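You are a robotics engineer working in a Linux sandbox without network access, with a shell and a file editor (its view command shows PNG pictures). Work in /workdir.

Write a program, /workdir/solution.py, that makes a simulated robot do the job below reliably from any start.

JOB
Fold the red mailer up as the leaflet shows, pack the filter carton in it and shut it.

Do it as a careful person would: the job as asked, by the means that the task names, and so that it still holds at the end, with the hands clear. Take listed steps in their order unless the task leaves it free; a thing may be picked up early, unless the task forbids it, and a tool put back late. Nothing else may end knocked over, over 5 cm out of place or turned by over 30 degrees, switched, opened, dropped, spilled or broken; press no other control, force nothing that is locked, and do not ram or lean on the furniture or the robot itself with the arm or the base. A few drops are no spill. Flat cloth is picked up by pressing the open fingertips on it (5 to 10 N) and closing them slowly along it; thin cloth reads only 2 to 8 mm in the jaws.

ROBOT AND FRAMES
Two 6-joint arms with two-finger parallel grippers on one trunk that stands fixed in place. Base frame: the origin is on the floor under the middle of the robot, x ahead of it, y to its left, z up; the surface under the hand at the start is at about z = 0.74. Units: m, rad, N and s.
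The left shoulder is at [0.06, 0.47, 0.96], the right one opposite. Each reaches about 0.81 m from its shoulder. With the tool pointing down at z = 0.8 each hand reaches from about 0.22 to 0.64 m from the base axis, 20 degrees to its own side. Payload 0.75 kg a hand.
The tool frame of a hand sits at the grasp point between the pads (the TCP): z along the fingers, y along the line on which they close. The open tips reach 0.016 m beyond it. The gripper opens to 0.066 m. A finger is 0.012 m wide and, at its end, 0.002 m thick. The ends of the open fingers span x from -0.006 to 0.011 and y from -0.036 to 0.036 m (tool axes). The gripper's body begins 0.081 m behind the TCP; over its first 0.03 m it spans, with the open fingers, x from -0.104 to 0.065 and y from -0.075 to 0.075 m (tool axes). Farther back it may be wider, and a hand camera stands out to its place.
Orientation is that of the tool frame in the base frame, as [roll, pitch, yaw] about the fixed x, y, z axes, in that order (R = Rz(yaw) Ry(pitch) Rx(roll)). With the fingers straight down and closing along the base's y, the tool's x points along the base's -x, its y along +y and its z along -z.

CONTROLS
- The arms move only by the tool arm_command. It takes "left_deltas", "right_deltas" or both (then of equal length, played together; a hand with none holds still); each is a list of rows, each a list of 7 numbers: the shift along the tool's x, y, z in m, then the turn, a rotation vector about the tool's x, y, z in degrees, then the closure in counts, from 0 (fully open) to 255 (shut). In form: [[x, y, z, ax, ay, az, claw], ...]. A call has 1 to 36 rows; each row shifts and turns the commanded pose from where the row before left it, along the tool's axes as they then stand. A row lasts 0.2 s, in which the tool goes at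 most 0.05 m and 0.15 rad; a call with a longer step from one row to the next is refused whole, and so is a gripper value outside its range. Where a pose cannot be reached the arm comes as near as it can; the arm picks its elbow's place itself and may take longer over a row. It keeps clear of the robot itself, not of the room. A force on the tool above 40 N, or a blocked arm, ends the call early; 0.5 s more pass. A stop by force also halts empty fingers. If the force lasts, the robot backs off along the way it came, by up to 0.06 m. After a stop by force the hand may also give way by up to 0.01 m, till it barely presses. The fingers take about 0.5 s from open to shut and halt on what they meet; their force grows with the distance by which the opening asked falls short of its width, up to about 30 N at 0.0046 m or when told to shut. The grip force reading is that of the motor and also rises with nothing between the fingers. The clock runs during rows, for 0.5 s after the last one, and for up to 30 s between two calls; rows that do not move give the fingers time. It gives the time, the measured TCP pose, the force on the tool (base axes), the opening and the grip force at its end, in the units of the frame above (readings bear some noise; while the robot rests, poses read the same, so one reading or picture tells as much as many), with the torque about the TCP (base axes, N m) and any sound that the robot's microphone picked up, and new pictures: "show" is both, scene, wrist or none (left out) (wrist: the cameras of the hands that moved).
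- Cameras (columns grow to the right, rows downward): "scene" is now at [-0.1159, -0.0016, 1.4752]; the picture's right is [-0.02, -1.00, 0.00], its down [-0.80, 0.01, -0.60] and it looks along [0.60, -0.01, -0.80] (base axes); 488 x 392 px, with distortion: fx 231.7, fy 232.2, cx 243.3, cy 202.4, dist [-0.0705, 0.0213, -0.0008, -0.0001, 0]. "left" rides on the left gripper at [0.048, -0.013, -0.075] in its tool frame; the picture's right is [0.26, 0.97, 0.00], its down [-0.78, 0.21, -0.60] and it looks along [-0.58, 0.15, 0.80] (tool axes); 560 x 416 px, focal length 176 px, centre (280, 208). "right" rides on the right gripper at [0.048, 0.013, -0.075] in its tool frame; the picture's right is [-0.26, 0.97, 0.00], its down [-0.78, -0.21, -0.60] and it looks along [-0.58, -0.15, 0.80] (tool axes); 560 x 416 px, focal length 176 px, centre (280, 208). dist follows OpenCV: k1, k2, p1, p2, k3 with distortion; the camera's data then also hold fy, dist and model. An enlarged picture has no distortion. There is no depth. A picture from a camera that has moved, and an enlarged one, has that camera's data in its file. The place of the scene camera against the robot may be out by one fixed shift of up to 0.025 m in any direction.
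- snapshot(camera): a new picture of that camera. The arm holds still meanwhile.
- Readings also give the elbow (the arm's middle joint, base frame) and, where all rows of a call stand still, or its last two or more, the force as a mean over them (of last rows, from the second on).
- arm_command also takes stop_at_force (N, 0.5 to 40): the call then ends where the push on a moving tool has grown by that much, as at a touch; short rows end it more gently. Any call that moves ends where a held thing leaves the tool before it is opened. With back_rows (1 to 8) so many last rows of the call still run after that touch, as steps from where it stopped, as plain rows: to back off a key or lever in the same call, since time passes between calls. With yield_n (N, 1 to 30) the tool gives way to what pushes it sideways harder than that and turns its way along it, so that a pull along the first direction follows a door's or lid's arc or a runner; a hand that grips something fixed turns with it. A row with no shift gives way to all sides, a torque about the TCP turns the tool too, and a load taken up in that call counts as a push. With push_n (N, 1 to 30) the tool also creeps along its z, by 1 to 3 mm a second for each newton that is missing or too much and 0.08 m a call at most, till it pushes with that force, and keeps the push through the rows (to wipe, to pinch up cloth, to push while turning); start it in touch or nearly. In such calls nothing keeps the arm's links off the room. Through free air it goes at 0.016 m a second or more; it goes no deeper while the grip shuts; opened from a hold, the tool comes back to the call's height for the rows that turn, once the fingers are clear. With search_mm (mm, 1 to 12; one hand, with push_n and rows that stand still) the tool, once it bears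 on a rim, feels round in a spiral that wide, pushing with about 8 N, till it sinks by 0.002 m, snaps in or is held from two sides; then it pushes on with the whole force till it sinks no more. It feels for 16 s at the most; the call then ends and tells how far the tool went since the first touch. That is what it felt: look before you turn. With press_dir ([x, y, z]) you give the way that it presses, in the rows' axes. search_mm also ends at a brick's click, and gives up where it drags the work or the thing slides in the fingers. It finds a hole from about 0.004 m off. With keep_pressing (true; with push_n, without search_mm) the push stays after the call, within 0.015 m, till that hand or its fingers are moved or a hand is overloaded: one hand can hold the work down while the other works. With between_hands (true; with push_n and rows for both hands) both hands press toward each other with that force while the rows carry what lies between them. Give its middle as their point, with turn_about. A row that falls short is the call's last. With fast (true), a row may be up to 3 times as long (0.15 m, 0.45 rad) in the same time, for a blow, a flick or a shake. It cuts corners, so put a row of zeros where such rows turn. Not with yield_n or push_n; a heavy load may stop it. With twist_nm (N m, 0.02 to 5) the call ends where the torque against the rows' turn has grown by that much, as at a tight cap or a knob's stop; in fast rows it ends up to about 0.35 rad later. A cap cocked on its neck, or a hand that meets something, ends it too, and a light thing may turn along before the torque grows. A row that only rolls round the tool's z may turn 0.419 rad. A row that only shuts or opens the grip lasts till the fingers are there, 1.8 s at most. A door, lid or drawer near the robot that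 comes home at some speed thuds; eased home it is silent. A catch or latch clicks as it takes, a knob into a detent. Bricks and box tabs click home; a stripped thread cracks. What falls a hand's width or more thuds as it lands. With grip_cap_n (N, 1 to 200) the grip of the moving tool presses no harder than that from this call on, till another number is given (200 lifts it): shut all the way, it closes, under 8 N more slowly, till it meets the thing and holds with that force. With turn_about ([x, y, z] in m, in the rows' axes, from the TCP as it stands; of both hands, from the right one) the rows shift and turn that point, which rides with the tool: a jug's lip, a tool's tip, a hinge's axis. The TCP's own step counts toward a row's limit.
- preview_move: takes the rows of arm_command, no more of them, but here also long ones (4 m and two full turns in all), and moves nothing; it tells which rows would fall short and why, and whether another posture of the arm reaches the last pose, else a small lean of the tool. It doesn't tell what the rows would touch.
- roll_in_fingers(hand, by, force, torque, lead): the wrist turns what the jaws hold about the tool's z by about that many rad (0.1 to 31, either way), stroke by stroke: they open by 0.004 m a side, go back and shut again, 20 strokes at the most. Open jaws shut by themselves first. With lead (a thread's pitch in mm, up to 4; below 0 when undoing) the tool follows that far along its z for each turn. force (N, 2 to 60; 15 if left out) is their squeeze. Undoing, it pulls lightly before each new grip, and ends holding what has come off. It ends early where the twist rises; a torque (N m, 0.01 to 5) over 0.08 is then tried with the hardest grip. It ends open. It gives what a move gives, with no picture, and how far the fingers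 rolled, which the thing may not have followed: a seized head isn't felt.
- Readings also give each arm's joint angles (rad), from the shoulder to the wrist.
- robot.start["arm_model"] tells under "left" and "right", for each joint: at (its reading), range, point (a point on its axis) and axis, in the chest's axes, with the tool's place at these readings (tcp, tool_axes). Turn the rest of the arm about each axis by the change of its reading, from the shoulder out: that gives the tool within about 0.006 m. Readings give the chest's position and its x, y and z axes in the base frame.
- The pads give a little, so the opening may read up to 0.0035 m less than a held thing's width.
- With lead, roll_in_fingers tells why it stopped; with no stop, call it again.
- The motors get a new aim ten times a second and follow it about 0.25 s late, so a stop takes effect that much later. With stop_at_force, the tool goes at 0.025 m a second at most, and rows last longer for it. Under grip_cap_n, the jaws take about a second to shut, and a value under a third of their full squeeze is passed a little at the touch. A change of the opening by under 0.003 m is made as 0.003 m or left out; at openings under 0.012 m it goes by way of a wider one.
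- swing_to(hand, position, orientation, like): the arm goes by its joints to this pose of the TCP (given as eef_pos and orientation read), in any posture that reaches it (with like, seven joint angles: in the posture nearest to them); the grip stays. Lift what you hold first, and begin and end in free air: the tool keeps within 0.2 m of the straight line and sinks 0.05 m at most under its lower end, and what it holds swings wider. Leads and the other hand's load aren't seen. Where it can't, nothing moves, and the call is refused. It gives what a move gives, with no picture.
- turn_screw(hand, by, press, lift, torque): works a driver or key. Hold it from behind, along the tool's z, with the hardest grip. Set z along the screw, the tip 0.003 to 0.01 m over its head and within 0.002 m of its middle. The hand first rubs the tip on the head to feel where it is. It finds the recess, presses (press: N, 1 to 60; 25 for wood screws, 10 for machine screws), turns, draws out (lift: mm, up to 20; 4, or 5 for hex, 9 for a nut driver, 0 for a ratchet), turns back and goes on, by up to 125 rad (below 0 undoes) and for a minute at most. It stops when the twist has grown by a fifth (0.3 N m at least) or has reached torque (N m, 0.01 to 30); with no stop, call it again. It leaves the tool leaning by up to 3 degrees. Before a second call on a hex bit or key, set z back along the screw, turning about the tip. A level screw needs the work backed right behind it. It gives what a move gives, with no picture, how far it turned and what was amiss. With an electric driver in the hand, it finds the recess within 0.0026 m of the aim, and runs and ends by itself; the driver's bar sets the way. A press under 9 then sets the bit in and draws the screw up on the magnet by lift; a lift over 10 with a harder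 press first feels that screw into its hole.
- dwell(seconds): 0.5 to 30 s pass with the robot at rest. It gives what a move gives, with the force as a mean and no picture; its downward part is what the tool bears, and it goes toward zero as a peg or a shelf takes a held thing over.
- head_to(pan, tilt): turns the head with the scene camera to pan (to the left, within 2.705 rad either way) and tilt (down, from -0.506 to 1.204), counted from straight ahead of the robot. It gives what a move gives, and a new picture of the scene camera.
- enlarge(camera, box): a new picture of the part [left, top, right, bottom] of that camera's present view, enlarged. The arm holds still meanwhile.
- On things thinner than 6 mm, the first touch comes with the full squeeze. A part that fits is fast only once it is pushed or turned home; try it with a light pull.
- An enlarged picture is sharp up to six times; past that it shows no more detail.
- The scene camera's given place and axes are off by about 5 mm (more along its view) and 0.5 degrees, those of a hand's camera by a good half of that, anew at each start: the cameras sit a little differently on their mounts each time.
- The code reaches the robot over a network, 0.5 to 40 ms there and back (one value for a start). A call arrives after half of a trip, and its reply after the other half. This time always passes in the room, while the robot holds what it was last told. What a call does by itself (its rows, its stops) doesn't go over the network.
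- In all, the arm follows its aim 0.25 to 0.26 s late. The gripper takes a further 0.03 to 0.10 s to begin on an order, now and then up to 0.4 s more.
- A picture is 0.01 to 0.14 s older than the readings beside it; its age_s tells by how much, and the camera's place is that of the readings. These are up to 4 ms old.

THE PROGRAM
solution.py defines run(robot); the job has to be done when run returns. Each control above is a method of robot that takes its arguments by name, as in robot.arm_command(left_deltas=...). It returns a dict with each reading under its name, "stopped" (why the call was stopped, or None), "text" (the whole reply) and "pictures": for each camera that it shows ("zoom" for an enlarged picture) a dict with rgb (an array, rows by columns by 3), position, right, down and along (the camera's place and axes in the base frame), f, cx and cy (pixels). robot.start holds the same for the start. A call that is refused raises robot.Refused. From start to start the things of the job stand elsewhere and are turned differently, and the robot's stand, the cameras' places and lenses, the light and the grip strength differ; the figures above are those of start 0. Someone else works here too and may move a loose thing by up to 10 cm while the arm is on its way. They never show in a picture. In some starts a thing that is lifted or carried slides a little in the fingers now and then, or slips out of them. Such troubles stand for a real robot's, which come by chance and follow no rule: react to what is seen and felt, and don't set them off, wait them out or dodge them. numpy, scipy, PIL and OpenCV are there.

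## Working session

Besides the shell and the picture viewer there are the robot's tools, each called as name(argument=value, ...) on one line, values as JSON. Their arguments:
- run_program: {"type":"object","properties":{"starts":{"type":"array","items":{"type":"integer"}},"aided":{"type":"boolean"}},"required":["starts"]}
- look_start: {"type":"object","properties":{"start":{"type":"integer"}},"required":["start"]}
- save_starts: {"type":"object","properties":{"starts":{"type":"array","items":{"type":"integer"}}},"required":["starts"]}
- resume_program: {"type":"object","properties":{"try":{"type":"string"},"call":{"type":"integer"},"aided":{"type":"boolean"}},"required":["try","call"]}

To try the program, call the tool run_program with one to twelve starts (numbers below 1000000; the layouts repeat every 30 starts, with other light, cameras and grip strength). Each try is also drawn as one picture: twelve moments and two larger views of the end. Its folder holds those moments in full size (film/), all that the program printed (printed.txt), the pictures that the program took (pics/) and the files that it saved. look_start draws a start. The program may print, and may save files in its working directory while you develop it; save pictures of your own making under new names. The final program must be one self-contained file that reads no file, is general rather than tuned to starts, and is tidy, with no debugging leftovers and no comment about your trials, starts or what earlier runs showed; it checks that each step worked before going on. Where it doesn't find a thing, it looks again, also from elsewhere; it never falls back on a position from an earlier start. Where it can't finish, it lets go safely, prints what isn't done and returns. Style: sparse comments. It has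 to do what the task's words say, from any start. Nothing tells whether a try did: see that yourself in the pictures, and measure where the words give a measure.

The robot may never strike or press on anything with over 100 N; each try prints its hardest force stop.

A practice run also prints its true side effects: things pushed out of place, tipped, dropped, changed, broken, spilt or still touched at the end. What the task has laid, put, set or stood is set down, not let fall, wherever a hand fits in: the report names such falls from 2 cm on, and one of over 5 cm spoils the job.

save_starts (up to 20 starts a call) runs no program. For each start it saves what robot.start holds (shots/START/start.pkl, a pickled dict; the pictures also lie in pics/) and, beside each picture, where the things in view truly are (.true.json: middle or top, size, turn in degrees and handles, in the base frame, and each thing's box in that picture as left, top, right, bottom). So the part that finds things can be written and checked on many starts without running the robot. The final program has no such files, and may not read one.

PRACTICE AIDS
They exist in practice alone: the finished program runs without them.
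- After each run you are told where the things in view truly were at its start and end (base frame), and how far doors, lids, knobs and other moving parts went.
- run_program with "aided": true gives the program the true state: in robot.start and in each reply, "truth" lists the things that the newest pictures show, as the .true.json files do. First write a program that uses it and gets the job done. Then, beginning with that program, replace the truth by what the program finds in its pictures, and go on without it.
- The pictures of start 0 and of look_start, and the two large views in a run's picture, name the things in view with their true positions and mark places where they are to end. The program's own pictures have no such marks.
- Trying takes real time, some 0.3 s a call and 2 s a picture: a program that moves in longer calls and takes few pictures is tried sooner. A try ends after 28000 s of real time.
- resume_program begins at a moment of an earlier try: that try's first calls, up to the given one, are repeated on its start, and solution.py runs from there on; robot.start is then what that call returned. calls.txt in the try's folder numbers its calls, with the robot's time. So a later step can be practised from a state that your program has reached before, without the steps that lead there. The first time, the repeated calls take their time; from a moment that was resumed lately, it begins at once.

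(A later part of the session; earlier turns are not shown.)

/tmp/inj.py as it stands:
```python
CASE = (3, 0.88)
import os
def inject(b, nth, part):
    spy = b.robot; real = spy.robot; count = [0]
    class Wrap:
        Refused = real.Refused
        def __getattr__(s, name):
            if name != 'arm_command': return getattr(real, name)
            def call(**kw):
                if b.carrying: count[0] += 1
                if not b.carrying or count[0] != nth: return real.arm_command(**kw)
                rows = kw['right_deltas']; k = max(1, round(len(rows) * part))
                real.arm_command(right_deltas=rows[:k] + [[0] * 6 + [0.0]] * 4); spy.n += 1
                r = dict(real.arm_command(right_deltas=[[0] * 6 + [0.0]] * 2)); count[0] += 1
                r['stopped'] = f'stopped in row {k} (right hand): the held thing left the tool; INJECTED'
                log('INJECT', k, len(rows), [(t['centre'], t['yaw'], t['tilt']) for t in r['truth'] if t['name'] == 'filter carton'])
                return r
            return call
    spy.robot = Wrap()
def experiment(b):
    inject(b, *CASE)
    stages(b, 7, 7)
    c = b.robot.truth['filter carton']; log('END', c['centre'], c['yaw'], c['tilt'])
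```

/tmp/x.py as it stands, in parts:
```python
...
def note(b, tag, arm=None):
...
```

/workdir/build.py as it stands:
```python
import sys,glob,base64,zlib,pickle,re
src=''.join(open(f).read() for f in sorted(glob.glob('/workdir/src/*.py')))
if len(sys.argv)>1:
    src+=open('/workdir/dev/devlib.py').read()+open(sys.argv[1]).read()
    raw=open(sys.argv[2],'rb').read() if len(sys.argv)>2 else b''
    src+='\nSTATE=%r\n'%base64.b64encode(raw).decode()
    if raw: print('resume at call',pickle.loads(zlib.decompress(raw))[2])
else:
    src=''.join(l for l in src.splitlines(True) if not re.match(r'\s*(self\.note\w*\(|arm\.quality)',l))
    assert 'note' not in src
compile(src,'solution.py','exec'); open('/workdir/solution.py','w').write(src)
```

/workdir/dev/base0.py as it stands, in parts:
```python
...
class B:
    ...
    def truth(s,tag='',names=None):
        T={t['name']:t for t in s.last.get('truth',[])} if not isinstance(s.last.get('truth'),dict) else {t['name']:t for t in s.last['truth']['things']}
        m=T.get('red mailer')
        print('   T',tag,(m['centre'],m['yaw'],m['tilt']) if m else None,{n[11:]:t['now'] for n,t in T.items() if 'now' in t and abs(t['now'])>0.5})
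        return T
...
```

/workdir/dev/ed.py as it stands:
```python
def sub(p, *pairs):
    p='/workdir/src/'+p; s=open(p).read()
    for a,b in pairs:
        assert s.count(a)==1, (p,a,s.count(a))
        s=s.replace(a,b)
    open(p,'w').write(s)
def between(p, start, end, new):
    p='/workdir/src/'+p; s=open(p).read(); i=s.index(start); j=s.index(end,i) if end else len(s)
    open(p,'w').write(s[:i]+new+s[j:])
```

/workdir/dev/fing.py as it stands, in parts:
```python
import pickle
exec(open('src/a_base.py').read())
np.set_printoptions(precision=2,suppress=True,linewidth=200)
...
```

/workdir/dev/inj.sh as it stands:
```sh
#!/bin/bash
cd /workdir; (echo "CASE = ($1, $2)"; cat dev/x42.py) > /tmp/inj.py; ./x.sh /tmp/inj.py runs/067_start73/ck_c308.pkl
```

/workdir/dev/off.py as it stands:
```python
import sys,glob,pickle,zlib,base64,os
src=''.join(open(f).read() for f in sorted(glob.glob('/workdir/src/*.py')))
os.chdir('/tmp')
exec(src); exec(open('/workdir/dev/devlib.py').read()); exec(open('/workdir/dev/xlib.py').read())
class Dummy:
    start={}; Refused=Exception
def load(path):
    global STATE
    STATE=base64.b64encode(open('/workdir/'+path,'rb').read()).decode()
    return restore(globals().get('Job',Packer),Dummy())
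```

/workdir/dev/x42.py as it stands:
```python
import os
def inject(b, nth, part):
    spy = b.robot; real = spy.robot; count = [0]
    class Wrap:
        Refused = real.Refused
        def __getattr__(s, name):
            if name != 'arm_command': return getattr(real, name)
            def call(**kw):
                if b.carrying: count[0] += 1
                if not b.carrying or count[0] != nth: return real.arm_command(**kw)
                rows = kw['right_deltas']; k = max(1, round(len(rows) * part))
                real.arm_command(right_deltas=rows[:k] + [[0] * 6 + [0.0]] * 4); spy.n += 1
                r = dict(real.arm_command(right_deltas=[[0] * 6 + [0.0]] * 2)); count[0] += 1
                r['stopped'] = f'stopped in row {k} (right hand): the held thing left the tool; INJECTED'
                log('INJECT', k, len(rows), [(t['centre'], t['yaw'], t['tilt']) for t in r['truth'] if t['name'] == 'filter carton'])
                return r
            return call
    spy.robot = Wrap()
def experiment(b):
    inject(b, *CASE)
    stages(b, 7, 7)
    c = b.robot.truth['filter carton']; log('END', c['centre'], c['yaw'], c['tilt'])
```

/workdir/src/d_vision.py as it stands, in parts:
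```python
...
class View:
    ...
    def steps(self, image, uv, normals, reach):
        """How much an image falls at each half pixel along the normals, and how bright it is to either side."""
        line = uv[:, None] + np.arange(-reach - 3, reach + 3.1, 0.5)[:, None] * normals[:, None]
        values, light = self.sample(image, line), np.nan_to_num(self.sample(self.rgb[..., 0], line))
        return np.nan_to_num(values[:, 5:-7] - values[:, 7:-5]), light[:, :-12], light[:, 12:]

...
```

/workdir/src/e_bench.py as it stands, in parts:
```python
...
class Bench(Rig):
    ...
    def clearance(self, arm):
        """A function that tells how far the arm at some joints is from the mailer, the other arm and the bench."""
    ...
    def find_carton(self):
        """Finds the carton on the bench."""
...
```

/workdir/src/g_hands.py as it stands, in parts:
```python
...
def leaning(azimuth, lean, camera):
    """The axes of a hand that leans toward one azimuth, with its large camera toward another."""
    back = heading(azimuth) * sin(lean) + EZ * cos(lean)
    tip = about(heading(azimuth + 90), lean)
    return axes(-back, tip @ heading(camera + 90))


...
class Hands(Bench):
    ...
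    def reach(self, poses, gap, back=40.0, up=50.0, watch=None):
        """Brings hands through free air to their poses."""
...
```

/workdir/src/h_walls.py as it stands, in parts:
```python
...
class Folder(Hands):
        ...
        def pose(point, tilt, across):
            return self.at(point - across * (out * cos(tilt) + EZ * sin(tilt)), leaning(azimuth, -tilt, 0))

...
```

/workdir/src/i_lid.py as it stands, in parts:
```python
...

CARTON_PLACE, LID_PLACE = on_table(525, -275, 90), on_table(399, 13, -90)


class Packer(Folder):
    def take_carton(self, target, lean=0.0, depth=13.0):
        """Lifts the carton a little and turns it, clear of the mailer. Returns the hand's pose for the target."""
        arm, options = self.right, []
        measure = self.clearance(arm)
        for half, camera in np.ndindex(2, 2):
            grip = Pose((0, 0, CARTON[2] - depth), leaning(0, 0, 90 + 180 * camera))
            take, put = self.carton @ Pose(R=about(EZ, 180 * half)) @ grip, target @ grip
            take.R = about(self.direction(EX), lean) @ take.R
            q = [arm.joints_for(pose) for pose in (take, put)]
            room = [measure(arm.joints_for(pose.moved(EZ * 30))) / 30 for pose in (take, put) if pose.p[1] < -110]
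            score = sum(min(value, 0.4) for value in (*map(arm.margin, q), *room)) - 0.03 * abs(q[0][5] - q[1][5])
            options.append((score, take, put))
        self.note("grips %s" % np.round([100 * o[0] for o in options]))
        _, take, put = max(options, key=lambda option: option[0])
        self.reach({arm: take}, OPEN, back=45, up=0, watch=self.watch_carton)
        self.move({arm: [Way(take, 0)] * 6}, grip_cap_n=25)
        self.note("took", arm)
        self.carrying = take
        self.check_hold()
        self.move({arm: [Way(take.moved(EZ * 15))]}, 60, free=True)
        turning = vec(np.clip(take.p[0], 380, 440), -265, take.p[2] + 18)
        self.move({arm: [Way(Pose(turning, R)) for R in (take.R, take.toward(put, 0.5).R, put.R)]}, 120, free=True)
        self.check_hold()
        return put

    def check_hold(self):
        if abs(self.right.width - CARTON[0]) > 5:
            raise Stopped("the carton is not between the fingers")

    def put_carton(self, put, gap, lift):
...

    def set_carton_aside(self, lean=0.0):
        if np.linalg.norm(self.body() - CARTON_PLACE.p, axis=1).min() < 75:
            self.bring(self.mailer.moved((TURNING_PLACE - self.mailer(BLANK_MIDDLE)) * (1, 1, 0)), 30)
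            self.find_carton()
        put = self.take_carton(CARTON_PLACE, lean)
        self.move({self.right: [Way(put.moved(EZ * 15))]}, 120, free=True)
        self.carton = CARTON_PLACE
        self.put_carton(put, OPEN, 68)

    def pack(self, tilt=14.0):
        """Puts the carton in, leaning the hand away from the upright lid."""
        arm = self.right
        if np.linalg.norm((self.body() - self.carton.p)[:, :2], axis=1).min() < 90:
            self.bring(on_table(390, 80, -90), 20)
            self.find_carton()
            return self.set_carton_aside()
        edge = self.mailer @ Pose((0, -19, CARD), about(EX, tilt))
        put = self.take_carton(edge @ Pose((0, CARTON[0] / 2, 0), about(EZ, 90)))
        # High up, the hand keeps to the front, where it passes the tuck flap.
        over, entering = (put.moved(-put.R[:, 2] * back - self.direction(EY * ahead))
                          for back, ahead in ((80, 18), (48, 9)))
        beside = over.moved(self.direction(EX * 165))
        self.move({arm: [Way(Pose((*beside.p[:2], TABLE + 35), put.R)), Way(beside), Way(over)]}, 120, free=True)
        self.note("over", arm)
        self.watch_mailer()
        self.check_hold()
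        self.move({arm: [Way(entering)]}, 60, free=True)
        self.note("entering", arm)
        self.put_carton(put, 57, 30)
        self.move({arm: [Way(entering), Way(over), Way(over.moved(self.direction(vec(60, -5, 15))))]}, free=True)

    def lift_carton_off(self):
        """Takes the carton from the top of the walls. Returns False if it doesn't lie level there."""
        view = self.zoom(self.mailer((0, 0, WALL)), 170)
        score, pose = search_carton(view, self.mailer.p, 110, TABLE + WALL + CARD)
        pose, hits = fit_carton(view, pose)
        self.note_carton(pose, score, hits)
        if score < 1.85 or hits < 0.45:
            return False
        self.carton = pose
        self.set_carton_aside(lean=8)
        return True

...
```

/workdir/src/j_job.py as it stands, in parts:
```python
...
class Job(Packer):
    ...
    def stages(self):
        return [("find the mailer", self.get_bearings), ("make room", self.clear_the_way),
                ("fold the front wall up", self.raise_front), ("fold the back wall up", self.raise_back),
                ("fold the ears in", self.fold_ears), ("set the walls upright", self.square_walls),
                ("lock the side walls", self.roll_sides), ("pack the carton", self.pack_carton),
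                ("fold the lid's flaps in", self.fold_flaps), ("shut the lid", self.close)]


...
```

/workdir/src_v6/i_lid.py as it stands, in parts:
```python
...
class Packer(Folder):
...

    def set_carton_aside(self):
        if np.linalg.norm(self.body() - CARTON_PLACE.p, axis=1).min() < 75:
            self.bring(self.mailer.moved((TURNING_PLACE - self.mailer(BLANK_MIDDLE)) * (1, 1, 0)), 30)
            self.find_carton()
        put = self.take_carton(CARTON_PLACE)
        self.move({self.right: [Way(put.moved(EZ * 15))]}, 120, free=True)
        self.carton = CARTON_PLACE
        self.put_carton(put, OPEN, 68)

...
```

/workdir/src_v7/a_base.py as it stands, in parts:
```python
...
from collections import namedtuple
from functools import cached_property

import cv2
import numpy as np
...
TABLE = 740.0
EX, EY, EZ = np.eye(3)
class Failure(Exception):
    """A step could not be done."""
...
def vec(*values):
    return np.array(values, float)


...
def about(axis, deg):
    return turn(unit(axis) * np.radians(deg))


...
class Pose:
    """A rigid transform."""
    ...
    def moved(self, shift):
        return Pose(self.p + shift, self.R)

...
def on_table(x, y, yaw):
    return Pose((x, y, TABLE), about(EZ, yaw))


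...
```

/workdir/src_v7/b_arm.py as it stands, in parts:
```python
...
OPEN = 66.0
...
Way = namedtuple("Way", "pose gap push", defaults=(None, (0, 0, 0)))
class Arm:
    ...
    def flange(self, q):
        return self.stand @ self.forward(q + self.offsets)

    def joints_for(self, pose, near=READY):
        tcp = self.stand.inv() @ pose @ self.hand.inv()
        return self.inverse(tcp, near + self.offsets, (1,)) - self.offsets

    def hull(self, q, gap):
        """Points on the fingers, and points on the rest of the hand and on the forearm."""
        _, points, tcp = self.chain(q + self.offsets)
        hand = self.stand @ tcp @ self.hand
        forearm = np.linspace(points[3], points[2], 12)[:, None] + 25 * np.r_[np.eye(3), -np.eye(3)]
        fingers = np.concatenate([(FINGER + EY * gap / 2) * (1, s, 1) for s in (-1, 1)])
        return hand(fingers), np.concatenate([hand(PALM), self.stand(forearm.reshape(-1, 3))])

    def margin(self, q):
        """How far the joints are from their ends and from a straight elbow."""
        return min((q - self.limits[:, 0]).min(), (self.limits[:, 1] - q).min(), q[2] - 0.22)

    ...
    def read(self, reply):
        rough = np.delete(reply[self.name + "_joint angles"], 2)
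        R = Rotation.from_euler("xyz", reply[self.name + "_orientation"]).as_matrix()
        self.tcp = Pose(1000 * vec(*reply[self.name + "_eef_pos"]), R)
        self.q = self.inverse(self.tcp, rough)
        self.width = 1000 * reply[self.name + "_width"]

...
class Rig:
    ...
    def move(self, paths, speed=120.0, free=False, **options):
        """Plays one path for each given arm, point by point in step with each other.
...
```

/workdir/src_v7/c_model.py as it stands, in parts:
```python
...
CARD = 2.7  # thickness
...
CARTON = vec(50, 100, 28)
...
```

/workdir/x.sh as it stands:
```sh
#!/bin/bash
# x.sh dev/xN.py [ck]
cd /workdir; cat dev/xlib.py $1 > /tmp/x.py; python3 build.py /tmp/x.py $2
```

View /workdir/runs/078_start130/film.png

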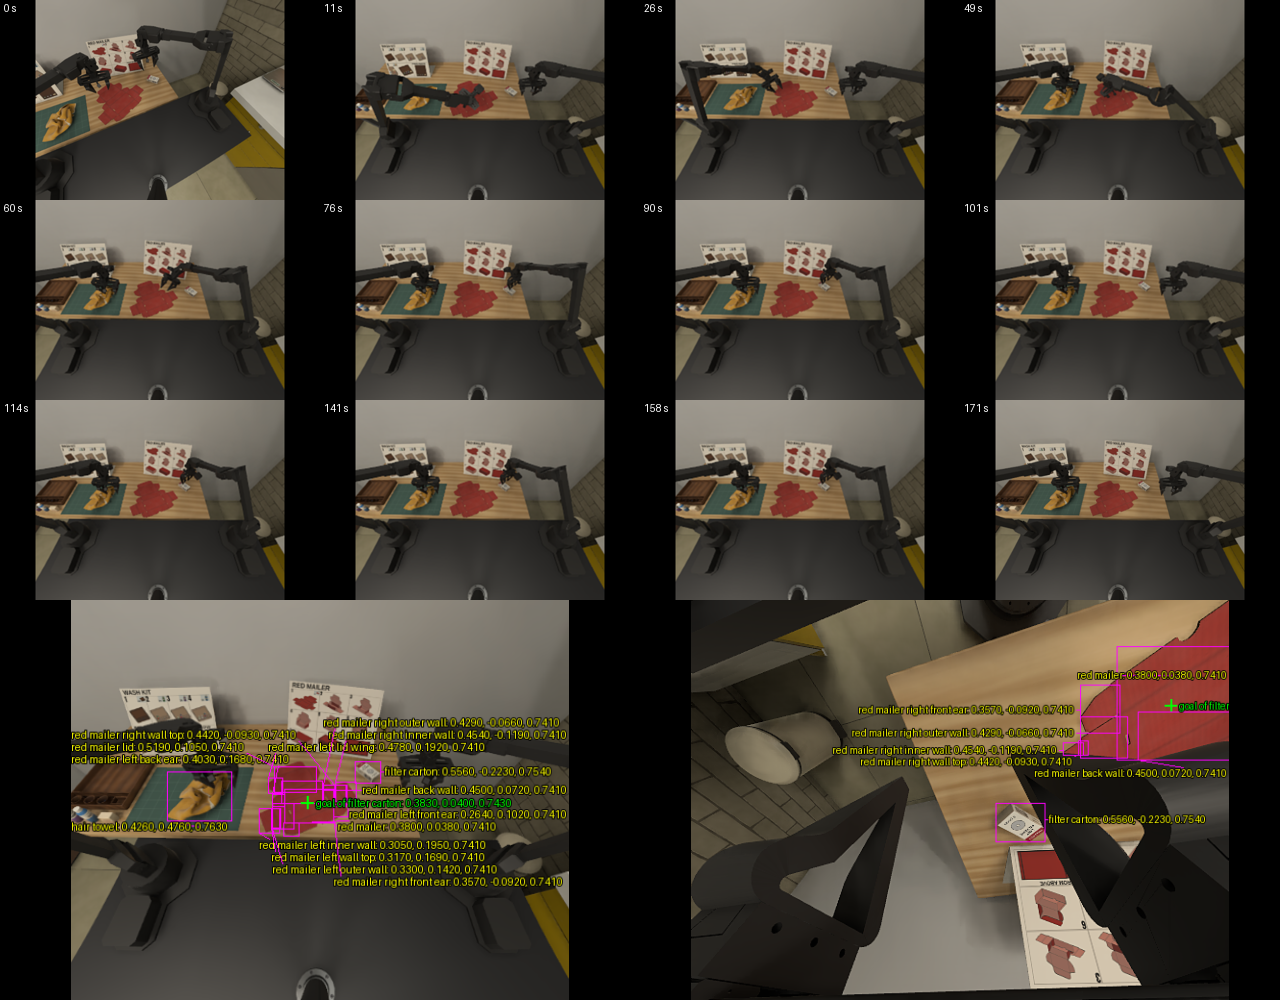

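```bash
cd /workdir && python3 - <<'E'
from PIL import Image
fs=['038','041','050','053']
ims=[Image.open(f'runs/078_start130/pics/{f}_zoom.png').convert('RGB') for f in fs]
w,h=ims[0].size
M=Image.new('RGB',(2*w,2*h))
for k,i in enumerate(ims): M.paste(i.resize((w,h)),((k%2)*w,(k//2)*h))
M.save('pics/t.png')
E
cat dev/dry.py | head -60
```

```text
import sys
exec(open('/workdir/dev/off.py').read())
from scipy.spatial import cKDTree
exec(open('/workdir/'+sys.argv[1]).read())
def cloud(arm): return arm.hull(arm.goal,arm.gap)
def card_dist(b,pts,angles):
    best=(1e9,None); L=b.mailer.inv()(pts)
    for name,fr in placed(angles).items():
        l=fr.inv()(L); poly=np.array(PANELS[name].corners,np.float32)
        lo,hi=poly.min(0),poly.max(0)
        near=np.linalg.norm(np.c_[np.maximum(0,np.maximum(lo-l[:,:2],l[:,:2]-hi)),l[:,2]],axis=1)
        for i in np.argsort(near)[:25]:
            d=np.hypot(max(0,-cv2.pointPolygonTest(poly,(float(l[i,0]),float(l[i,1])),True)),l[i,2])-CARD/2
            if d<best[0]: best=(d,name)
    return best
b=load(sys.argv[2]); cls=type(b)
log=lambda *a: print(*a); tr=where=lambda *a,**k: None; look=lambda *a,**k: None; sync=lambda *a: None; checkpoint=lambda *a: None; ang=lambda *a: 0
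import inspect
def play(self,steps,free,lead=False,**o):
    n=len(next(iter(steps.values()))); hh=1e9; txt=''; st={a:dict(m=9,dq=0,z=1e9,x=1e9,c=(1e9,None),f=(1e9,None)) for a in steps}
    for k in range(n):
        for a,p in steps.items():
            s=st[a]; s['m']=min(s['m'],a.margin(p[k][0]),abs(p[k][0][4])-0.15); s['dq']=max(s['dq'],np.abs(p[k][0]-a.goal).max())
            a.goal=a.q=p[k][0]; a.gap=p[k][1]; a.push=p[k][2]; a.width=max(a.gap,52)
        if k%2==0 or k==n-1:
            C={a:cloud(a) for a in self.arms}
            hh=min(hh,cKDTree(np.concatenate(C[self.left])).query(np.concatenate(C[self.right]))[0].min())
            for a in steps:
                s=st[a]; body=C[a][1]; s['z']=min(s['z'],body[:,2].min()-TABLE); low=np.concatenate(C[a]); low=low[low[:,2]<TABLE+60]
                if len(low): s['x']=min(s['x'],low[:,0].min())
                s['c']=min(s['c'],card_dist(self,body,self.angles),key=lambda v:v[0]); s['f']=min(s['f'],card_dist(self,C[a][0],self.angles),key=lambda v:v[0])
    who='/'.join(f.function for f in inspect.stack()[2:4][::-1])
    for a,s in st.items():
        txt+=f" | {a.name[0]} m={s['m']:.2f}{'!!' if s['m']<.12 else ''} dq={s['dq']:.2f}{'!!' if s['dq']>.35 else ''} z={s['z']:.0f} x={min(s['x'],999):.0f} body={s['c'][0]:.0f}{short(s['c'][1])} fing={s['f'][0]:.0f}{short(s['f'][1])} q={np.round(a.goal[3:],1)}"
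    if len(sys.argv)<4 or '!!' in txt or hh<15: print(f"{who[-22:]:22} n={n} hh={hh:.0f}{txt}")
    self.reply={'left_gripper_force':0,'right_gripper_force':0}
cls.play=play; b.robot.__dict__['Refused']=Exception; b.robot.__dict__['dwell']=lambda **k: None; cls.take=lambda s,r: r; DRY=True
experiment(b)
```

View /workdir/pics/t.png

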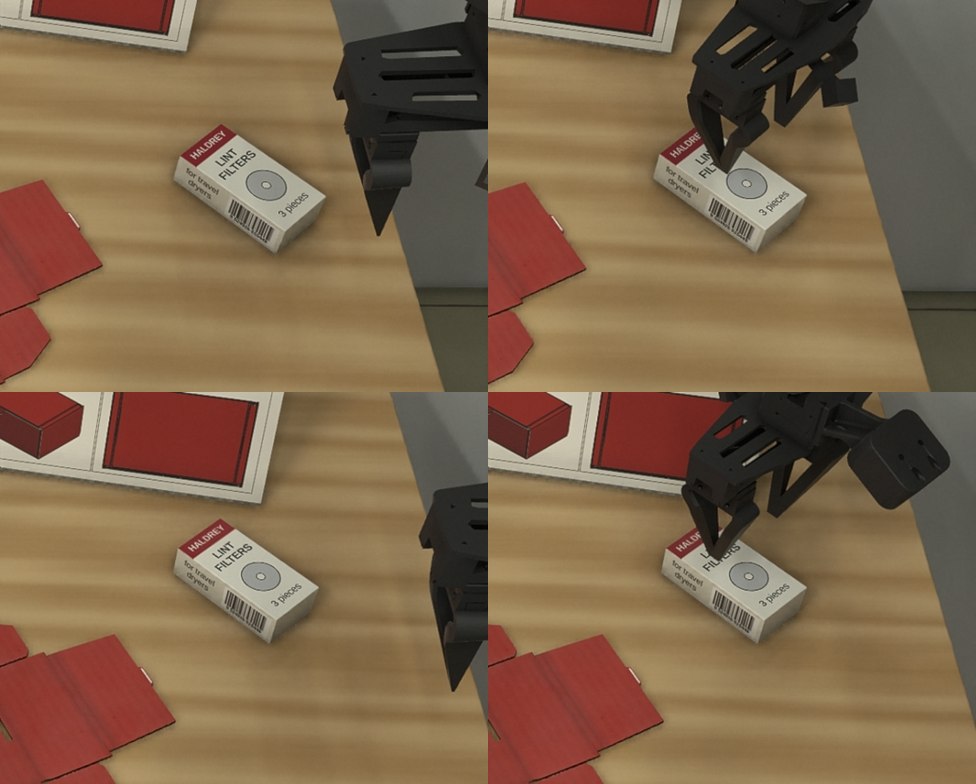

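```bash
cd /workdir && cat dev/off.py; ls runs/067_start7[0-6]/ck_0.pkl runs/067_start70/*.pkl | head -30
```

```text
import sys,glob,pickle,zlib,base64,os
src=''.join(open(f).read() for f in sorted(glob.glob('/workdir/src/*.py')))
os.chdir('/tmp')
exec(src); exec(open('/workdir/dev/devlib.py').read()); exec(open('/workdir/dev/xlib.py').read())
class Dummy:
    start={}; Refused=Exception
def load(path):
    global STATE
    STATE=base64.b64encode(open('/workdir/'+path,'rb').read()).decode()
    return restore(globals().get('Job',Packer),Dummy())
runs/067_start70/ck_0.pkl
runs/067_start70/ck_0.pkl
runs/067_start70/ck_1.pkl
runs/067_start70/ck_2.pkl
runs/067_start70/ck_3.pkl
runs/067_start70/ck_4.pkl
runs/067_start70/ck_5.pkl
runs/067_start70/ck_6.pkl
runs/067_start70/ck_7.pkl
runs/067_start70/ck_8.pkl
runs/067_start70/ck_9.pkl
runs/067_start70/ck_c100.pkl
runs/067_start70/ck_c119.pkl
runs/067_start70/ck_c138.pkl
runs/067_start70/ck_c153.pkl
runs/067_start70/ck_c172.pkl
runs/067_start70/ck_c185.pkl
runs/067_start70/ck_c208.pkl
runs/067_start70/ck_c230.pkl
runs/067_start70/ck_c252.pkl
runs/067_start70/ck_c270.pkl
runs/067_start70/ck_c29.pkl
runs/067_start70/ck_c303.pkl
runs/067_start70/ck_c335.pkl
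runs/067_start70/ck_c354.pkl
runs/067_start70/ck_c377.pkl
runs/067_start70/ck_c392.pkl
runs/067_start72/ck_0.pkl
runs/067_start73/ck_0.pkl
runs/067_start74/ck_0.pkl
```

```bash
cd /workdir && cat > dev/sweep_carton.py <<'E'
import sys
exec(open('/workdir/dev/off.py').read())
from multiprocessing import Pool
DRY=True
def trial(a):
    ck,what,x,y,yaw=a
    b=load(ck); cls=type(b); info=dict(m=9,c=1e9,where='',dq=0,n=0)
    if what=='aside': b.mailer=on_table(380,120,-65)
    measure=b.clearance(b.right)
    def play(self,steps,free,lead=False,**o):
        info['n']+=1
        for arm,p in steps.items():
            for q,gap,push in p:
                m=arm.margin(q)
                if m<info['m']:
                    lim=np.minimum(q-arm.limits[:,0],arm.limits[:,1]-q); info['m']=m; info['where']=f"move{info['n']} j{lim.argmin() if lim.min()<=m+1e-9 else 'E'}"
                info['dq']=max(info['dq'],np.abs(q-arm.goal).max())
                P=np.concatenate(arm.hull(q,gap)); h=P[:,2]-TABLE
                near=(P[:,1]>-235)&(h<260)
                if near.any(): info['c']=min(info['c'],(615+0.2*h-P[:,0])[near].min())
                arm.goal=arm.q=q; arm.gap=gap; arm.push=push; arm.width=49
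    cls.play=play; cls.watch_carton=cls.watch_mailer=cls.find_carton=lambda s:None; cls.note=lambda *a:None
    def bring(*a): raise Failure('bring')
    cls.bring=bring
    b.carton=on_table(x,y,yaw)
    try: b.set_carton_aside() if what=='aside' else b.pack()
    except Failure as e: return a,None
    return a,info
if __name__=='__main__':
    what=sys.argv[1]; ck='runs/067_start70/ck_%s.pkl'%('0' if what=='aside' else '6')
    xs=(270,320,380,440,500,540,570,600,620); ys=(-370,-320,-270,-220,-170,-130); yaws=range(0,180,15)
    with Pool() as p: R=dict(p.map(trial,[(ck,what,x,y,w) for x in xs for y in ys for w in yaws],4))
    for x in xs:
        print(x,' '.join(''.join('-' if i is None else 'X' if i['m']<0.02 else 'L' if i['c']<0 else 'q' if i['dq']>0.5 else 'm' if i['m']<0.1 else '.' for w in yaws for i in [R[ck,what,x,y,w]]) for y in ys))
    from collections import Counter
    print(Counter(i['where'] for i in R.values() if i and i['m']<0.02))
E
nproc; time python3 dev/sweep_carton.py aside; time python3 dev/sweep_carton.py pack
```

```text
2
270 ......X..... ............ ............ ............ ........X... ........X...
320 ......X..... ............ ............ ............ ............ ............
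380 ......X..... ......X..... ............ ............ ............ ............
440 ......X..... ......X..... ............ ............ ............ .......m....
500 ......X..... ......X..... ......X..... ............ ............ .......m....
540 ......mXXX.. ........XX.. .......LXX.. .......mLX.. .......mLX.. .......mLX..
570 ......mXXXX. ........XXX. .L.L...LXXX. LLLLLL.LXXXL LLLLLL.LLXXL LLLLLL.LLXXL
600 ......mXXXX. ........XXXL .LLLLL.XXXXL LLLLLLLLXXXL LLLLLLLLLXXL XXXXXXXXXXXX
620 ......mXXXX. L......XXXXL LLLLLLLXXXXL LLLLLLLLXXXL XXXXXXXXXXXX XXXXXXXXXXXX
Counter({'move5 j5': 68, 'move2 j1': 34, 'move3 j5': 1, 'move2 j5': 1, 'move3 j1': 1})
270 ............ ............ ............ ............ ............ ............
320 ............ ............ ............ ............ ............ ------------
380 ............ ............ ............ ............ ............ ------------
440 ............ ............ ............ ............ ------------ ------------
500 ............ ............ ............ ............ ------------ ------------
540 ......mXX... ........X... .......LX... .......mL... .......mL... ------------
570 ......mXX... ........X... .L.L...LX... LLLLLL.LX..L LLLLLL.LLLLL LLLLLL.LLLLL
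600 ......mXX... ........X... .LLLLL.LXLLL LLLLLLLLXLLL LLLLLLLLXLLL XXXXXXXXXXXX
620 ......mXX... .......XX... LLLLLLLXXLLL LLLLLLLLXLLL XXXXXXXXXXXX XXXXXXXXXXXX
Counter({'move2 j1': 35, 'move5 j5': 20, 'move1 j5': 1, 'move2 j5': 1, 'move3 j1': 1})
real	0m13.287s
user	0m24.961s
sys	0m0.268s

real	0m11.829s
user	0m22.743s
sys	0m0.150s
```

```bash
cd /workdir && python3 - <<'E'
exec(open('dev/ed.py').read())
s=open('src/i_lid.py').read()
a=s.index('    def take_carton('); b=s.index('    def check_hold(')
new='''    def carton_awkward(self):
        """Whether the carton lies so far out, or so high, that the hand has to lean to take it."""
        return self.carton.p[0] > CARTON_PLACE.p[0] + 10 or self.carton.p[2] > TABLE + CARD

    def take_carton(self, target, depth=13.0):
        """Lifts the carton a little and turns it, clear of the mailer. Returns the hand's pose for the target."""
        arm, options, grasp = self.right, [], vec(0, 0, CARTON[2] - depth)
        measure = self.clearance(arm)
        turning = vec(np.clip(self.carton.p[0], 380, 440), -265, self.carton(grasp)[2] + 18)
        tilts, lean = ((0, -25, 25), 8) if self.carton_awkward() else ((0,), 0)
        for half, camera, tilt in product((0, 180), (90, 270), tilts):
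            grip = Pose(grasp, leaning(90, tilt, camera))
            take, put = self.carton @ Pose(R=about(EZ, half)) @ grip, target @ grip
            take.R = about(EY, -lean) @ take.R
            first, last = arm.joints_for(take), arm.joints_for(put)
            turned = arm.joints_for(Pose(turning, put.R), last)
            margins = [arm.margin(first), min(arm.margin(turned), arm.margin(last))]
            room = [measure(arm.joints_for(pose.moved(EZ * 30))) / 30 for pose in (take, put) if pose.p[1] < -110]
            score = sum(min(value, 0.4) for value in margins + room) - 5 * (min(margins) < 0.1)
            options.append((score - 0.03 * abs(first[5] - last[5]) - 0.01 * abs(tilt), take, put, turned))
        self.note("grips %s" % np.round([100 * o[0] for o in options]))
        _, take, put, turned = max(options, key=lambda option: option[0])
        self.reach({arm: take}, OPEN, back=45, up=0, watch=self.watch_carton)
        self.move({arm: [Way(take, 0)] * 6}, grip_cap_n=25)
        self.note("took", arm)
        self.carrying = take
        self.check_hold()
        self.move({arm: [Way(take.moved(EZ * 15))]}, 60, free=True)
        # The wrist rolls the way round that its range allows.
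        drawn = np.r_[arm.joints_for(Pose(turning, take.R), arm.goal)[:5], arm.goal[5]]
        path = [Way(Pose(turning, arm.flange(q).R @ arm.hand.R)) for q in (drawn, *between([drawn, turned], 0.8))]
        self.move({arm: path}, 120, free=True)
        self.check_hold()
        return put

'''
open('src/i_lid.py','w').write(s[:a]+new+s[b:])
sub('i_lid.py',
('def set_carton_aside(self, lean=0.0):','def set_carton_aside(self):'),
('self.take_carton(CARTON_PLACE, lean)','self.take_carton(CARTON_PLACE)'),
('self.set_carton_aside(lean=8)','self.set_carton_aside()'),
('''            return self.set_carton_aside()
''','''            return self.set_carton_aside()
        if self.carton_awkward():
            return self.set_carton_aside()
'''))
sub('a_base.py',('from functools import cached_property\n','from functools import cached_property\nfrom itertools import product\n'))
E
python3 dev/sweep_carton.py aside; python3 dev/sweep_carton.py pack
```

```text
270 ............ ............ ............ ............ ............ ............
320 ............ ............ ............ ............ ............ ............
380 ............ ............ ............ ............ ............ ............
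440 ............ ............ ............ ............ ............ ............
500 ............ ............ ............ ............ ............ ............
540 ............ ............ ............ ............ ............ ........X...
570 ............ ........X... ........q... .........q.. ..........q. ..........q.
600 ........Xq.. .L......Xq.. .LLL....qq.. LLLLL....qLL LLLLL...LLLL LLLLL...LLLL
620 ........Xq.. .LL.....Xq.. .LLLLLLLqqL. LLLLLLLLLLLL LLLLLLLLLLLL LXXLLLLLLLLL
Counter({'move5 j3': 4, 'move5 j5': 1, 'move9 j3': 1, 'move2 j1': 1, 'move3 j1': 1})
270 ............ ............ ............ ............ ............ ............
320 ............ ............ ............ ............ ............ ------------
380 ............ ............ ............ ............ ............ ------------
440 ............ ............ ............ ............ ------------ ------------
500 ............ ............ ............ ............ ------------ ------------
540 .......X.... ............ ............ ............ ........X... ------------
570 ........X... ........X... ........q... .........q.. ..........q. ..........q.
600 .......XXq.. .L......Xq.. .LLL....qq.. LLLLL....qLL LLLLL...LLLL LLLLL...LLLL
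620 .......XXq.. .LL.....Xq.. .LLLLLLmqq.. LLLLLLLLLLLL LLLLLLLLLLLL LXXLLLLLLLLL
Counter({'move5 j3': 6, 'move5 j5': 3, 'move9 j3': 1, 'move2 j1': 1, 'move3 j1': 1})
```

```bash
cd /workdir && python3 - <<'E'
exec(open('dev/ed.py').read())
s=open('src/i_lid.py').read()
a=s.index('    def carton_awkward('); b=s.index('    def check_hold(')
new='''    def grip_carton(self, take):
        arm = self.right
        self.reach({arm: take}, OPEN, back=45, up=0, watch=self.watch_carton)
        self.move({arm: [Way(take, 0)] * 6}, grip_cap_n=25)
        self.note("took", arm)
        self.carrying = take
        self.check_hold()
        self.move({arm: [Way(take.moved(EZ * 15))]}, 60, free=True)

    def take_carton(self, target):
        """Lifts the carton a little and turns it, clear of the mailer. Returns the hand's pose for the target."""
        arm, options = self.right, []
        measure = self.clearance(arm)
        turning = vec(np.clip(self.carton.p[0], 380, 440), -265, TABLE + GRASP[2] + 18)
        for half, camera in product((0, 180), (90, 270)):
            grip = Pose(GRASP, leaning(0, 0, camera))
            take, put = self.carton @ Pose(R=about(EZ, half)) @ grip, target @ grip
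            first, last = arm.joints_for(take), arm.joints_for(put)
            turned = arm.joints_for(Pose(turning, put.R), last)
            margins = [arm.margin(first), min(arm.margin(turned), arm.margin(last))]
            room = [measure(arm.joints_for(pose.moved(EZ * 30))) / 30 for pose in (take, put) if pose.p[1] < -110]
            score = sum(min(value, 0.4) for value in margins + room) - 5 * (min(margins) < 0.1)
            options.append((score - 0.03 * abs(first[5] - last[5]), take, put, turned))
        self.note("grips %s" % np.round([100 * o[0] for o in options]))
        _, take, put, turned = max(options, key=lambda option: option[0])
        self.grip_carton(take)
        # The wrist rolls the way round that its range allows.
        drawn = np.r_[arm.joints_for(Pose(turning, take.R))[:5], arm.goal[5]]
        path = [Way(Pose(turning, arm.flange(q).R @ arm.hand.R)) for q in (drawn, *between([drawn, turned], 0.8))]
        self.move({arm: path}, 120, free=True)
        self.check_hold()
        return put

    def carton_awkward(self):
        return self.carton.p[0] > CARTON_PLACE.p[0] + 10 or self.carton.p[2] > TABLE + CARD

    def fetch_carton(self):
        """Brings a carton that lies far out, or on the mailer's walls, to where it can be taken from straight above."""
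        arm, shift = self.right, CARTON_PLACE.p - 20 * EX - self.carton.p
        measure = self.clearance(arm)

        def ease(grip):
            first = arm.joints_for(grip.moved(EZ * 20))
            last = arm.joints_for(grip.moved(shift), first)
            return min(measure(first), measure(last), 100 * (min(first[4], last[4]) - 0.2), 12)

        take = max((Pose(self.carton(GRASP), about(EY, -8) @ self.carton.R @ leaning(90, tilt, camera))
                    for tilt, camera in product((0, -15, 15, -28, 28), (90, 270))), key=ease)
        self.grip_carton(take)
        self.move({arm: [Way(take.moved(shift * (1, 1, 0) + EZ * 15))]}, 120, free=True)
        self.carton = self.carton.moved(shift)
        self.put_carton(take.moved(shift), OPEN, 68)

'''
open('src/i_lid.py','w').write(s[:a]+new+s[b:])
sub('i_lid.py',
('''on_table(399, 13, -90)
''','''on_table(399, 13, -90)
GRASP = vec(0, 0, 15)  # where the fingertips hold the carton
'''),
('''            self.find_carton()
        put = self.take_carton(CARTON_PLACE)
''','''            self.find_carton()
        if self.carton_awkward():
            return self.fetch_carton()
        put = self.take_carton(CARTON_PLACE)
'''),
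('''        if self.carton_awkward():
            return self.set_carton_aside()
''','''        if self.carton_awkward():
            return self.fetch_carton()
'''),
('''        self.carton = pose
        self.set_carton_aside()
''','''        self.carton = pose
        self.fetch_carton()
'''))
E
sed -i 's/xs=(270,320,380,440,500,540,570,600,620)/xs=(270,320,380,440,500,530,540,570,585,600,620)/' dev/sweep_carton.py; python3 dev/sweep_carton.py aside; python3 dev/sweep_carton.py pack
```

```text
270 ............ ............ ............ ............ ............ ............
320 ............ ............ ............ ............ ............ ............
380 ............ ............ ............ ............ ............ ............
440 ............ ............ ............ ............ ............ ............
500 ............ ............ ............ ............ ............ ............
530 ............ ............ ............ .......L.... ............ ............
540 ......m..... ............ .......m.... .......m.... .......m.m.. .......m.m..
570 ......m.m... ........m... .......mm... .....LLL.... .....LLL.... .....L.m.m..
585 ......m.m... ........m... ...L...mm... LLLLLL.LL.LL LLLLLL.LLLLL LLLLLL.LLLLL
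600 ......mXm... .......qm... .LLL...mmL.. LLLLL.L.XLLL LLLLL.L.LLLL LLLLL.L.LLLL
620 .......q.... .LL....qq... .LLLLLLmq... LLLLLLLLLLLL LXLLLLLLLLLL XXXXLLLLXLLL
Counter({'move2 j1': 3, 'move8 j3': 2, 'move3 j1': 2, 'move2 j5': 1})
270 ............ ............ ............ ............ ............ ............
320 ............ ............ ............ ............ ............ ------------
380 ............ ............ ............ ............ ............ ------------
440 ............ ............ ............ ............ ------------ ------------
500 ............ ............ ............ ............ ------------ ------------
530 ............ ............ ............ .......L.... ............ ------------
540 ......m..... ............ .......m.... .......m.... .......m.m.. ------------
570 ......m.m... ........m... .......mm... .....LLL.... .....LLL.... .....L.m.m..
585 ......m.m... ........m... ...L...mm... LLLLLL.LL.LL LLLLLL.LLLLL LLLLLL.LLLLL
600 ......mXm... .......qm... .LLL...mmL.. LLLLL.L.XLLL LLLLL.L.LLLL LLLLL.L.LLLL
620 .......qm... .LL....qm... .LLLLLLmm... LLLLLLLLLLLL LXXLLLLLLLLL XXXLLLLLXLLL
Counter({'move2 j1': 3, 'move8 j3': 2, 'move3 j1': 2, 'move2 j5': 1})
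```

```bash
cd /workdir && python3 - <<'E'
exec(open('dev/ed.py').read())
sub('i_lid.py',
('''            first = arm.joints_for(grip.moved(EZ * 20))
            last = arm.joints_for(grip.moved(shift), first)
            return min(measure(first), measure(last), 100 * (min(first[4], last[4]) - 0.2), 12)
''','''            first = arm.joints_for(grip.moved(EZ * 35))
            last = arm.joints_for(grip.moved(EZ * 35 + shift), first)
            return min(12, *(min(measure(q), 100 * arm.margin(q), 100 * (q[4] - 0.2)) for q in (first, last)))
'''))
E
python3 dev/sweep_carton.py aside; python3 dev/sweep_carton.py pack
```

```text
270 ............ ............ ............ ............ ............ ............
320 ............ ............ ............ ............ ............ ............
380 ............ ............ ............ ............ ............ ............
440 ............ ............ ............ ............ ............ ............
500 ............ ............ ............ ............ ............ ............
530 ............ ............ ............ .......L.... ............ ............
540 ............ ............ ............ ............ ............ ............
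570 ............ ............ ............ ............ ............ ............
585 ........m... ........m... ........m... L.......L... Lm......L... LLm.....L...
600 .......qm... .L.....qm... .LLL...mm... LLLLL...q.LL LLLLL...XLLL LLLLL...XLLL
620 .......qX... .LL....qX... .LLLLLL.X... LLLLLLLLXLLL LXLLLLLLXLLL XXXXLLLLXLLL
Counter({'move8 j5': 6, 'move2 j1': 3, 'move8 j3': 2, 'move3 j1': 2})
270 ............ ............ ............ ............ ............ ............
320 ............ ............ ............ ............ ............ ------------
380 ............ ............ ............ ............ ............ ------------
440 ............ ............ ............ ............ ------------ ------------
500 ............ ............ ............ ............ ------------ ------------
530 ............ ............ ............ .......L.... ............ ------------
540 ............ ............ ............ ............ .......m.... ------------
570 ............ ............ ............ ............ ............ ............
585 ........m... ........m... ........m... L.......L... Lm......L... LLm.....L...
600 .......qm... .L.....qm... .LLL...mm... LLLLL...q.LL LLLLL...XLLL LLLLL...XLLL
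620 .......qm... .LL....qm... .LLLLLL.m... LLLLLLLLLLLL LXXLLLLLXLLL XXXXLLLLXLLL
Counter({'move2 j1': 4, 'move8 j5': 2, 'move8 j3': 2, 'move3 j1': 2})
```

```bash
cd /workdir && cat > dev/x43.py <<'E'
def experiment(b):
    stages(b, 0, 1)
    c = b.robot.truth['filter carton']; log('END', c['centre'], c['yaw'], c['tilt'])
E
./x.sh dev/x43.py
```

```text
(no output)
```

run_program(starts=[130], aided=true)

```text
start 130: the program ran to its end; ended at 98 s after 44 calls; force stops 0; side effects: none; picture: runs/079_start130/film.png
truly, at the start (base frame, m): red mailer middle [0.38, 0.038, 0.741], turned -65.0 degrees; filter carton middle [0.49, -0.276, 0.754], turned -47.0 degrees; red mailer inside top [0.383, 0.04, 0.743], turned -65.0 degrees; red mailer left outer wall middle [0.33, 0.142, 0.741], turned to -0.0 degrees (shut 90.0, open 0.0); red mailer left wall top middle [0.317, 0.169, 0.741], turned to -0.0 degrees (shut 90.0, open 0.0); red mailer left front ear middle [0.264, 0.102, 0.741], turned to -0.0 degrees (shut 90.0, open 0.0); red mailer left back ear middle [0.403, 0.168, 0.741], turned to 0.0 degrees (shut 90.0, open 0.0); red mailer front wall middle [0.309, 0.005, 0.741], turned to 0.0 degrees (shut 90.0, open 0.0); red mailer left inner wall middle [0.305, 0.195, 0.741], turned to -0.0 degrees (shut 90.0, open 0.0); red mailer back wall middle [0.45, 0.072, 0.741], turned to -0.0 degrees (shut 90.0, open 0.0); red mailer left lid wing middle [0.478, 0.192, 0.741], turned to 0.0 degrees (shut 90.0, open 0.0); red mailer right front ear middle [0.357, -0.092, 0.741], turned to -0.0 degrees (shut 90.0, open 0.0); red mailer right inner wall middle [0.454, -0.119, 0.741], turned to -0.0 degrees (shut 90.0, open 0.0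); red mailer lid middle [0.519, 0.105, 0.741], turned to -0.0 degrees (shut 90.0, open 0.0); red mailer right wall top middle [0.442, -0.093, 0.741], turned to -0.0 degrees (shut 90.0, open 0.0); red mailer right outer wall middle [0.429, -0.066, 0.741], turned to -0.0 degrees (shut 90.0, open 0.0)
truly, at the end (base frame, m): red mailer middle [0.38, 0.038, 0.741], turned -65.0 degrees; filter carton middle [0.527, -0.279, 0.754], turned 90.0 degrees; red mailer inside top [0.383, 0.04, 0.743], turned -65.0 degrees; red mailer left inner wall middle [0.305, 0.195, 0.741], turned to -0.0 degrees (shut 90.0, open 0.0); red mailer left wall top middle [0.317, 0.169, 0.741], turned to -0.0 degrees (shut 90.0, open 0.0); red mailer left outer wall middle [0.33, 0.142, 0.741], turned to -0.0 degrees (shut 90.0, open 0.0); red mailer left back ear middle [0.403, 0.168, 0.741], turned to 0.0 degrees (shut 90.0, open 0.0); red mailer left front ear middle [0.264, 0.102, 0.741], turned to -0.0 degrees (shut 90.0, open 0.0); hair towel middle [0.426, 0.476, 0.763], its own corners [[0.406, 0.467, 0.745], [0.532, 0.379, 0.748], [0.517, 0.56, 0.745], [0.315, 0.612, 0.745]], 33% lying open; red mailer left lid wing middle [0.478, 0.192, 0.741], turned to 0.0 degrees (shut 90.0, open 0.0); red mailer right front ear middle [0.357, -0.092, 0.741], turned to -0.0 degrees (shut 90.0, open 0.0); red mailer right inner wall middle [0.454, -0.119, 0.741], turned to -0.0 degrees (shut 90.0, open 0.0); red mailer right wall top middle [0.442, -0.093, 0.741], turned to -0.0 degrees (shut 90.0, open 0.0); red mailer right outer wall middle [0.429, -0.066, 0.741], turned to -0.0 degrees (shut 90.0, open 0.0); red mailer back wall middle [0.45, 0.072, 0.741], turned to -0.0 degrees (shut 90.0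, open 0.0); red mailer lid middle [0.519, 0.105, 0.741], turned to -0.0 degrees (shut 90.0, open 0.0)
truly, parts that move: red mailer left outer wall turns from 90 (shut) to 0 (open) degrees: -0 at the start, -0 to -0 on the way, -0 at the end; red mailer left wall top turns from 90 (shut) to 0 (open) degrees: -0 at the start, -0 to -0 on the way, -0 at the end; red mailer left front ear turns from 90 (shut) to 0 (open) degrees: -0 at the start, -0 to -0 on the way, -0 at the end; red mailer left back ear turns from 90 (shut) to 0 (open) degrees: 0 at the start, 0 to 0 on the way, 0 at the end; red mailer front wall turns from 90 (shut) to 0 (open) degrees: 0 at the start, 0 to 0 on the way, 0 at the end; red mailer left inner wall turns from 90 (shut) to 0 (open) degrees: -0 at the start, -0 to -0 on the way, -0 at the end; red mailer back wall turns from 90 (shut) to 0 (open) degrees: -0 at the start, -0 to -0 on the way, -0 at the end; red mailer left lid wing turns from 90 (shut) to 0 (open) degrees: 0 at the start, 0 to 0 on the way, 0 at the end
stages done; robot s 97.6
```

```bash
cd /workdir && cut -c1-200 $(ls -d runs/* | tail -1)/log.txt | head -60; dev/inj.sh 3 0.8
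```

```text
#### stage 0 find the mailer
[5] found [378.9  43.6 740. ] -64.9 shift (array([-1.1,  5.6,  0. ]), np.float64(0.07913503192273197))
[15] calibrated left True [1.5 1.2 0.4 0.7 0.5 1.4 1.8 0.8 1. ] offs [ 1.3 -0.   0.4 -4.5  0.2 -1.2] hand [ 3.5 -0.1 16. ] [ 0.2 -0.   0.1]
[26] calibrated right True [1.4 2.4 1.5 0.7 0.8 0.6 0.5 0.9 1.4] offs [ 0.2 -0.  -0.1 -2.3  1.7  0.7] hand [ 3.2 -0.  16. ] [ 0.1 -0.   0. ]
== checkpoint 0 at call 27, t=72.5
#### stage 1 make room
[29] CARTON [ 487.5 -271.9] -47 s2.00 h0.87 off[-0.   2.5] 0.5
[29] == to set the carton aside  | d[-0.  0.] -0 z1 t0 
[29] grips [127.  93. 104. 113.]  | d[-0.  0.] -0 z1 t0 
[31] CARTON [ 488.2 -272.2] -47 s0.00 h0.78 off[-0.7  2.2] 0.5
[33] took r [333.1 -35.6  13.9] err[ 1.3 -0.2 -1.1] rot[ 0.1 -0.   0.1] F[-0.7  2.  10.4] w49.0 | d[-0.  0.] -0 z1 t0 
   JUMP 34 filter carton [0.491, -0.277, 0.754] -47.0 -> [0.491, -0.278, 0.767] -47.0 0 hands [[0.2999, 0.3021, 0.958], [0.4928, -0.2743, 0.7838]]
   JUMP 35 filter carton [0.491, -0.278, 0.767] -47.0 -> [0.442, -0.269, 0.771] 90.0 0 hands [[0.2999, 0.3021, 0.9582], [0.4386, -0.268, 0.7878]]
   JUMP 36 filter carton [0.442, -0.269, 0.771] 90.0 -> [0.526, -0.278, 0.772] 90.0 0 hands [[0.2999, 0.3021, 0.9583], [0.5225, -0.2772, 0.7883]]
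[38] down r [349.7  -3.8  14. ] err[-0.8 -1.1 -1. ] rot[-0.1  0.  -0.2] F[-1.3 -1.9  3.5] w49.0 | d[-0.  0.] -0 z1 t0 
[42] t98 SEEN [378.7  43.5] -65 h0.87  | off[-0.   0.2] -0.0 
[44] CARTON [ 525.  -274.3] 89 s2.11 h0.99 off[ 1.1 -1.3] 0.9
== checkpoint 1 at call 44, t=97.6
END [0.527, -0.279, 0.754] 90.0 0
done: calls 44 real 149
resume at call 308
```

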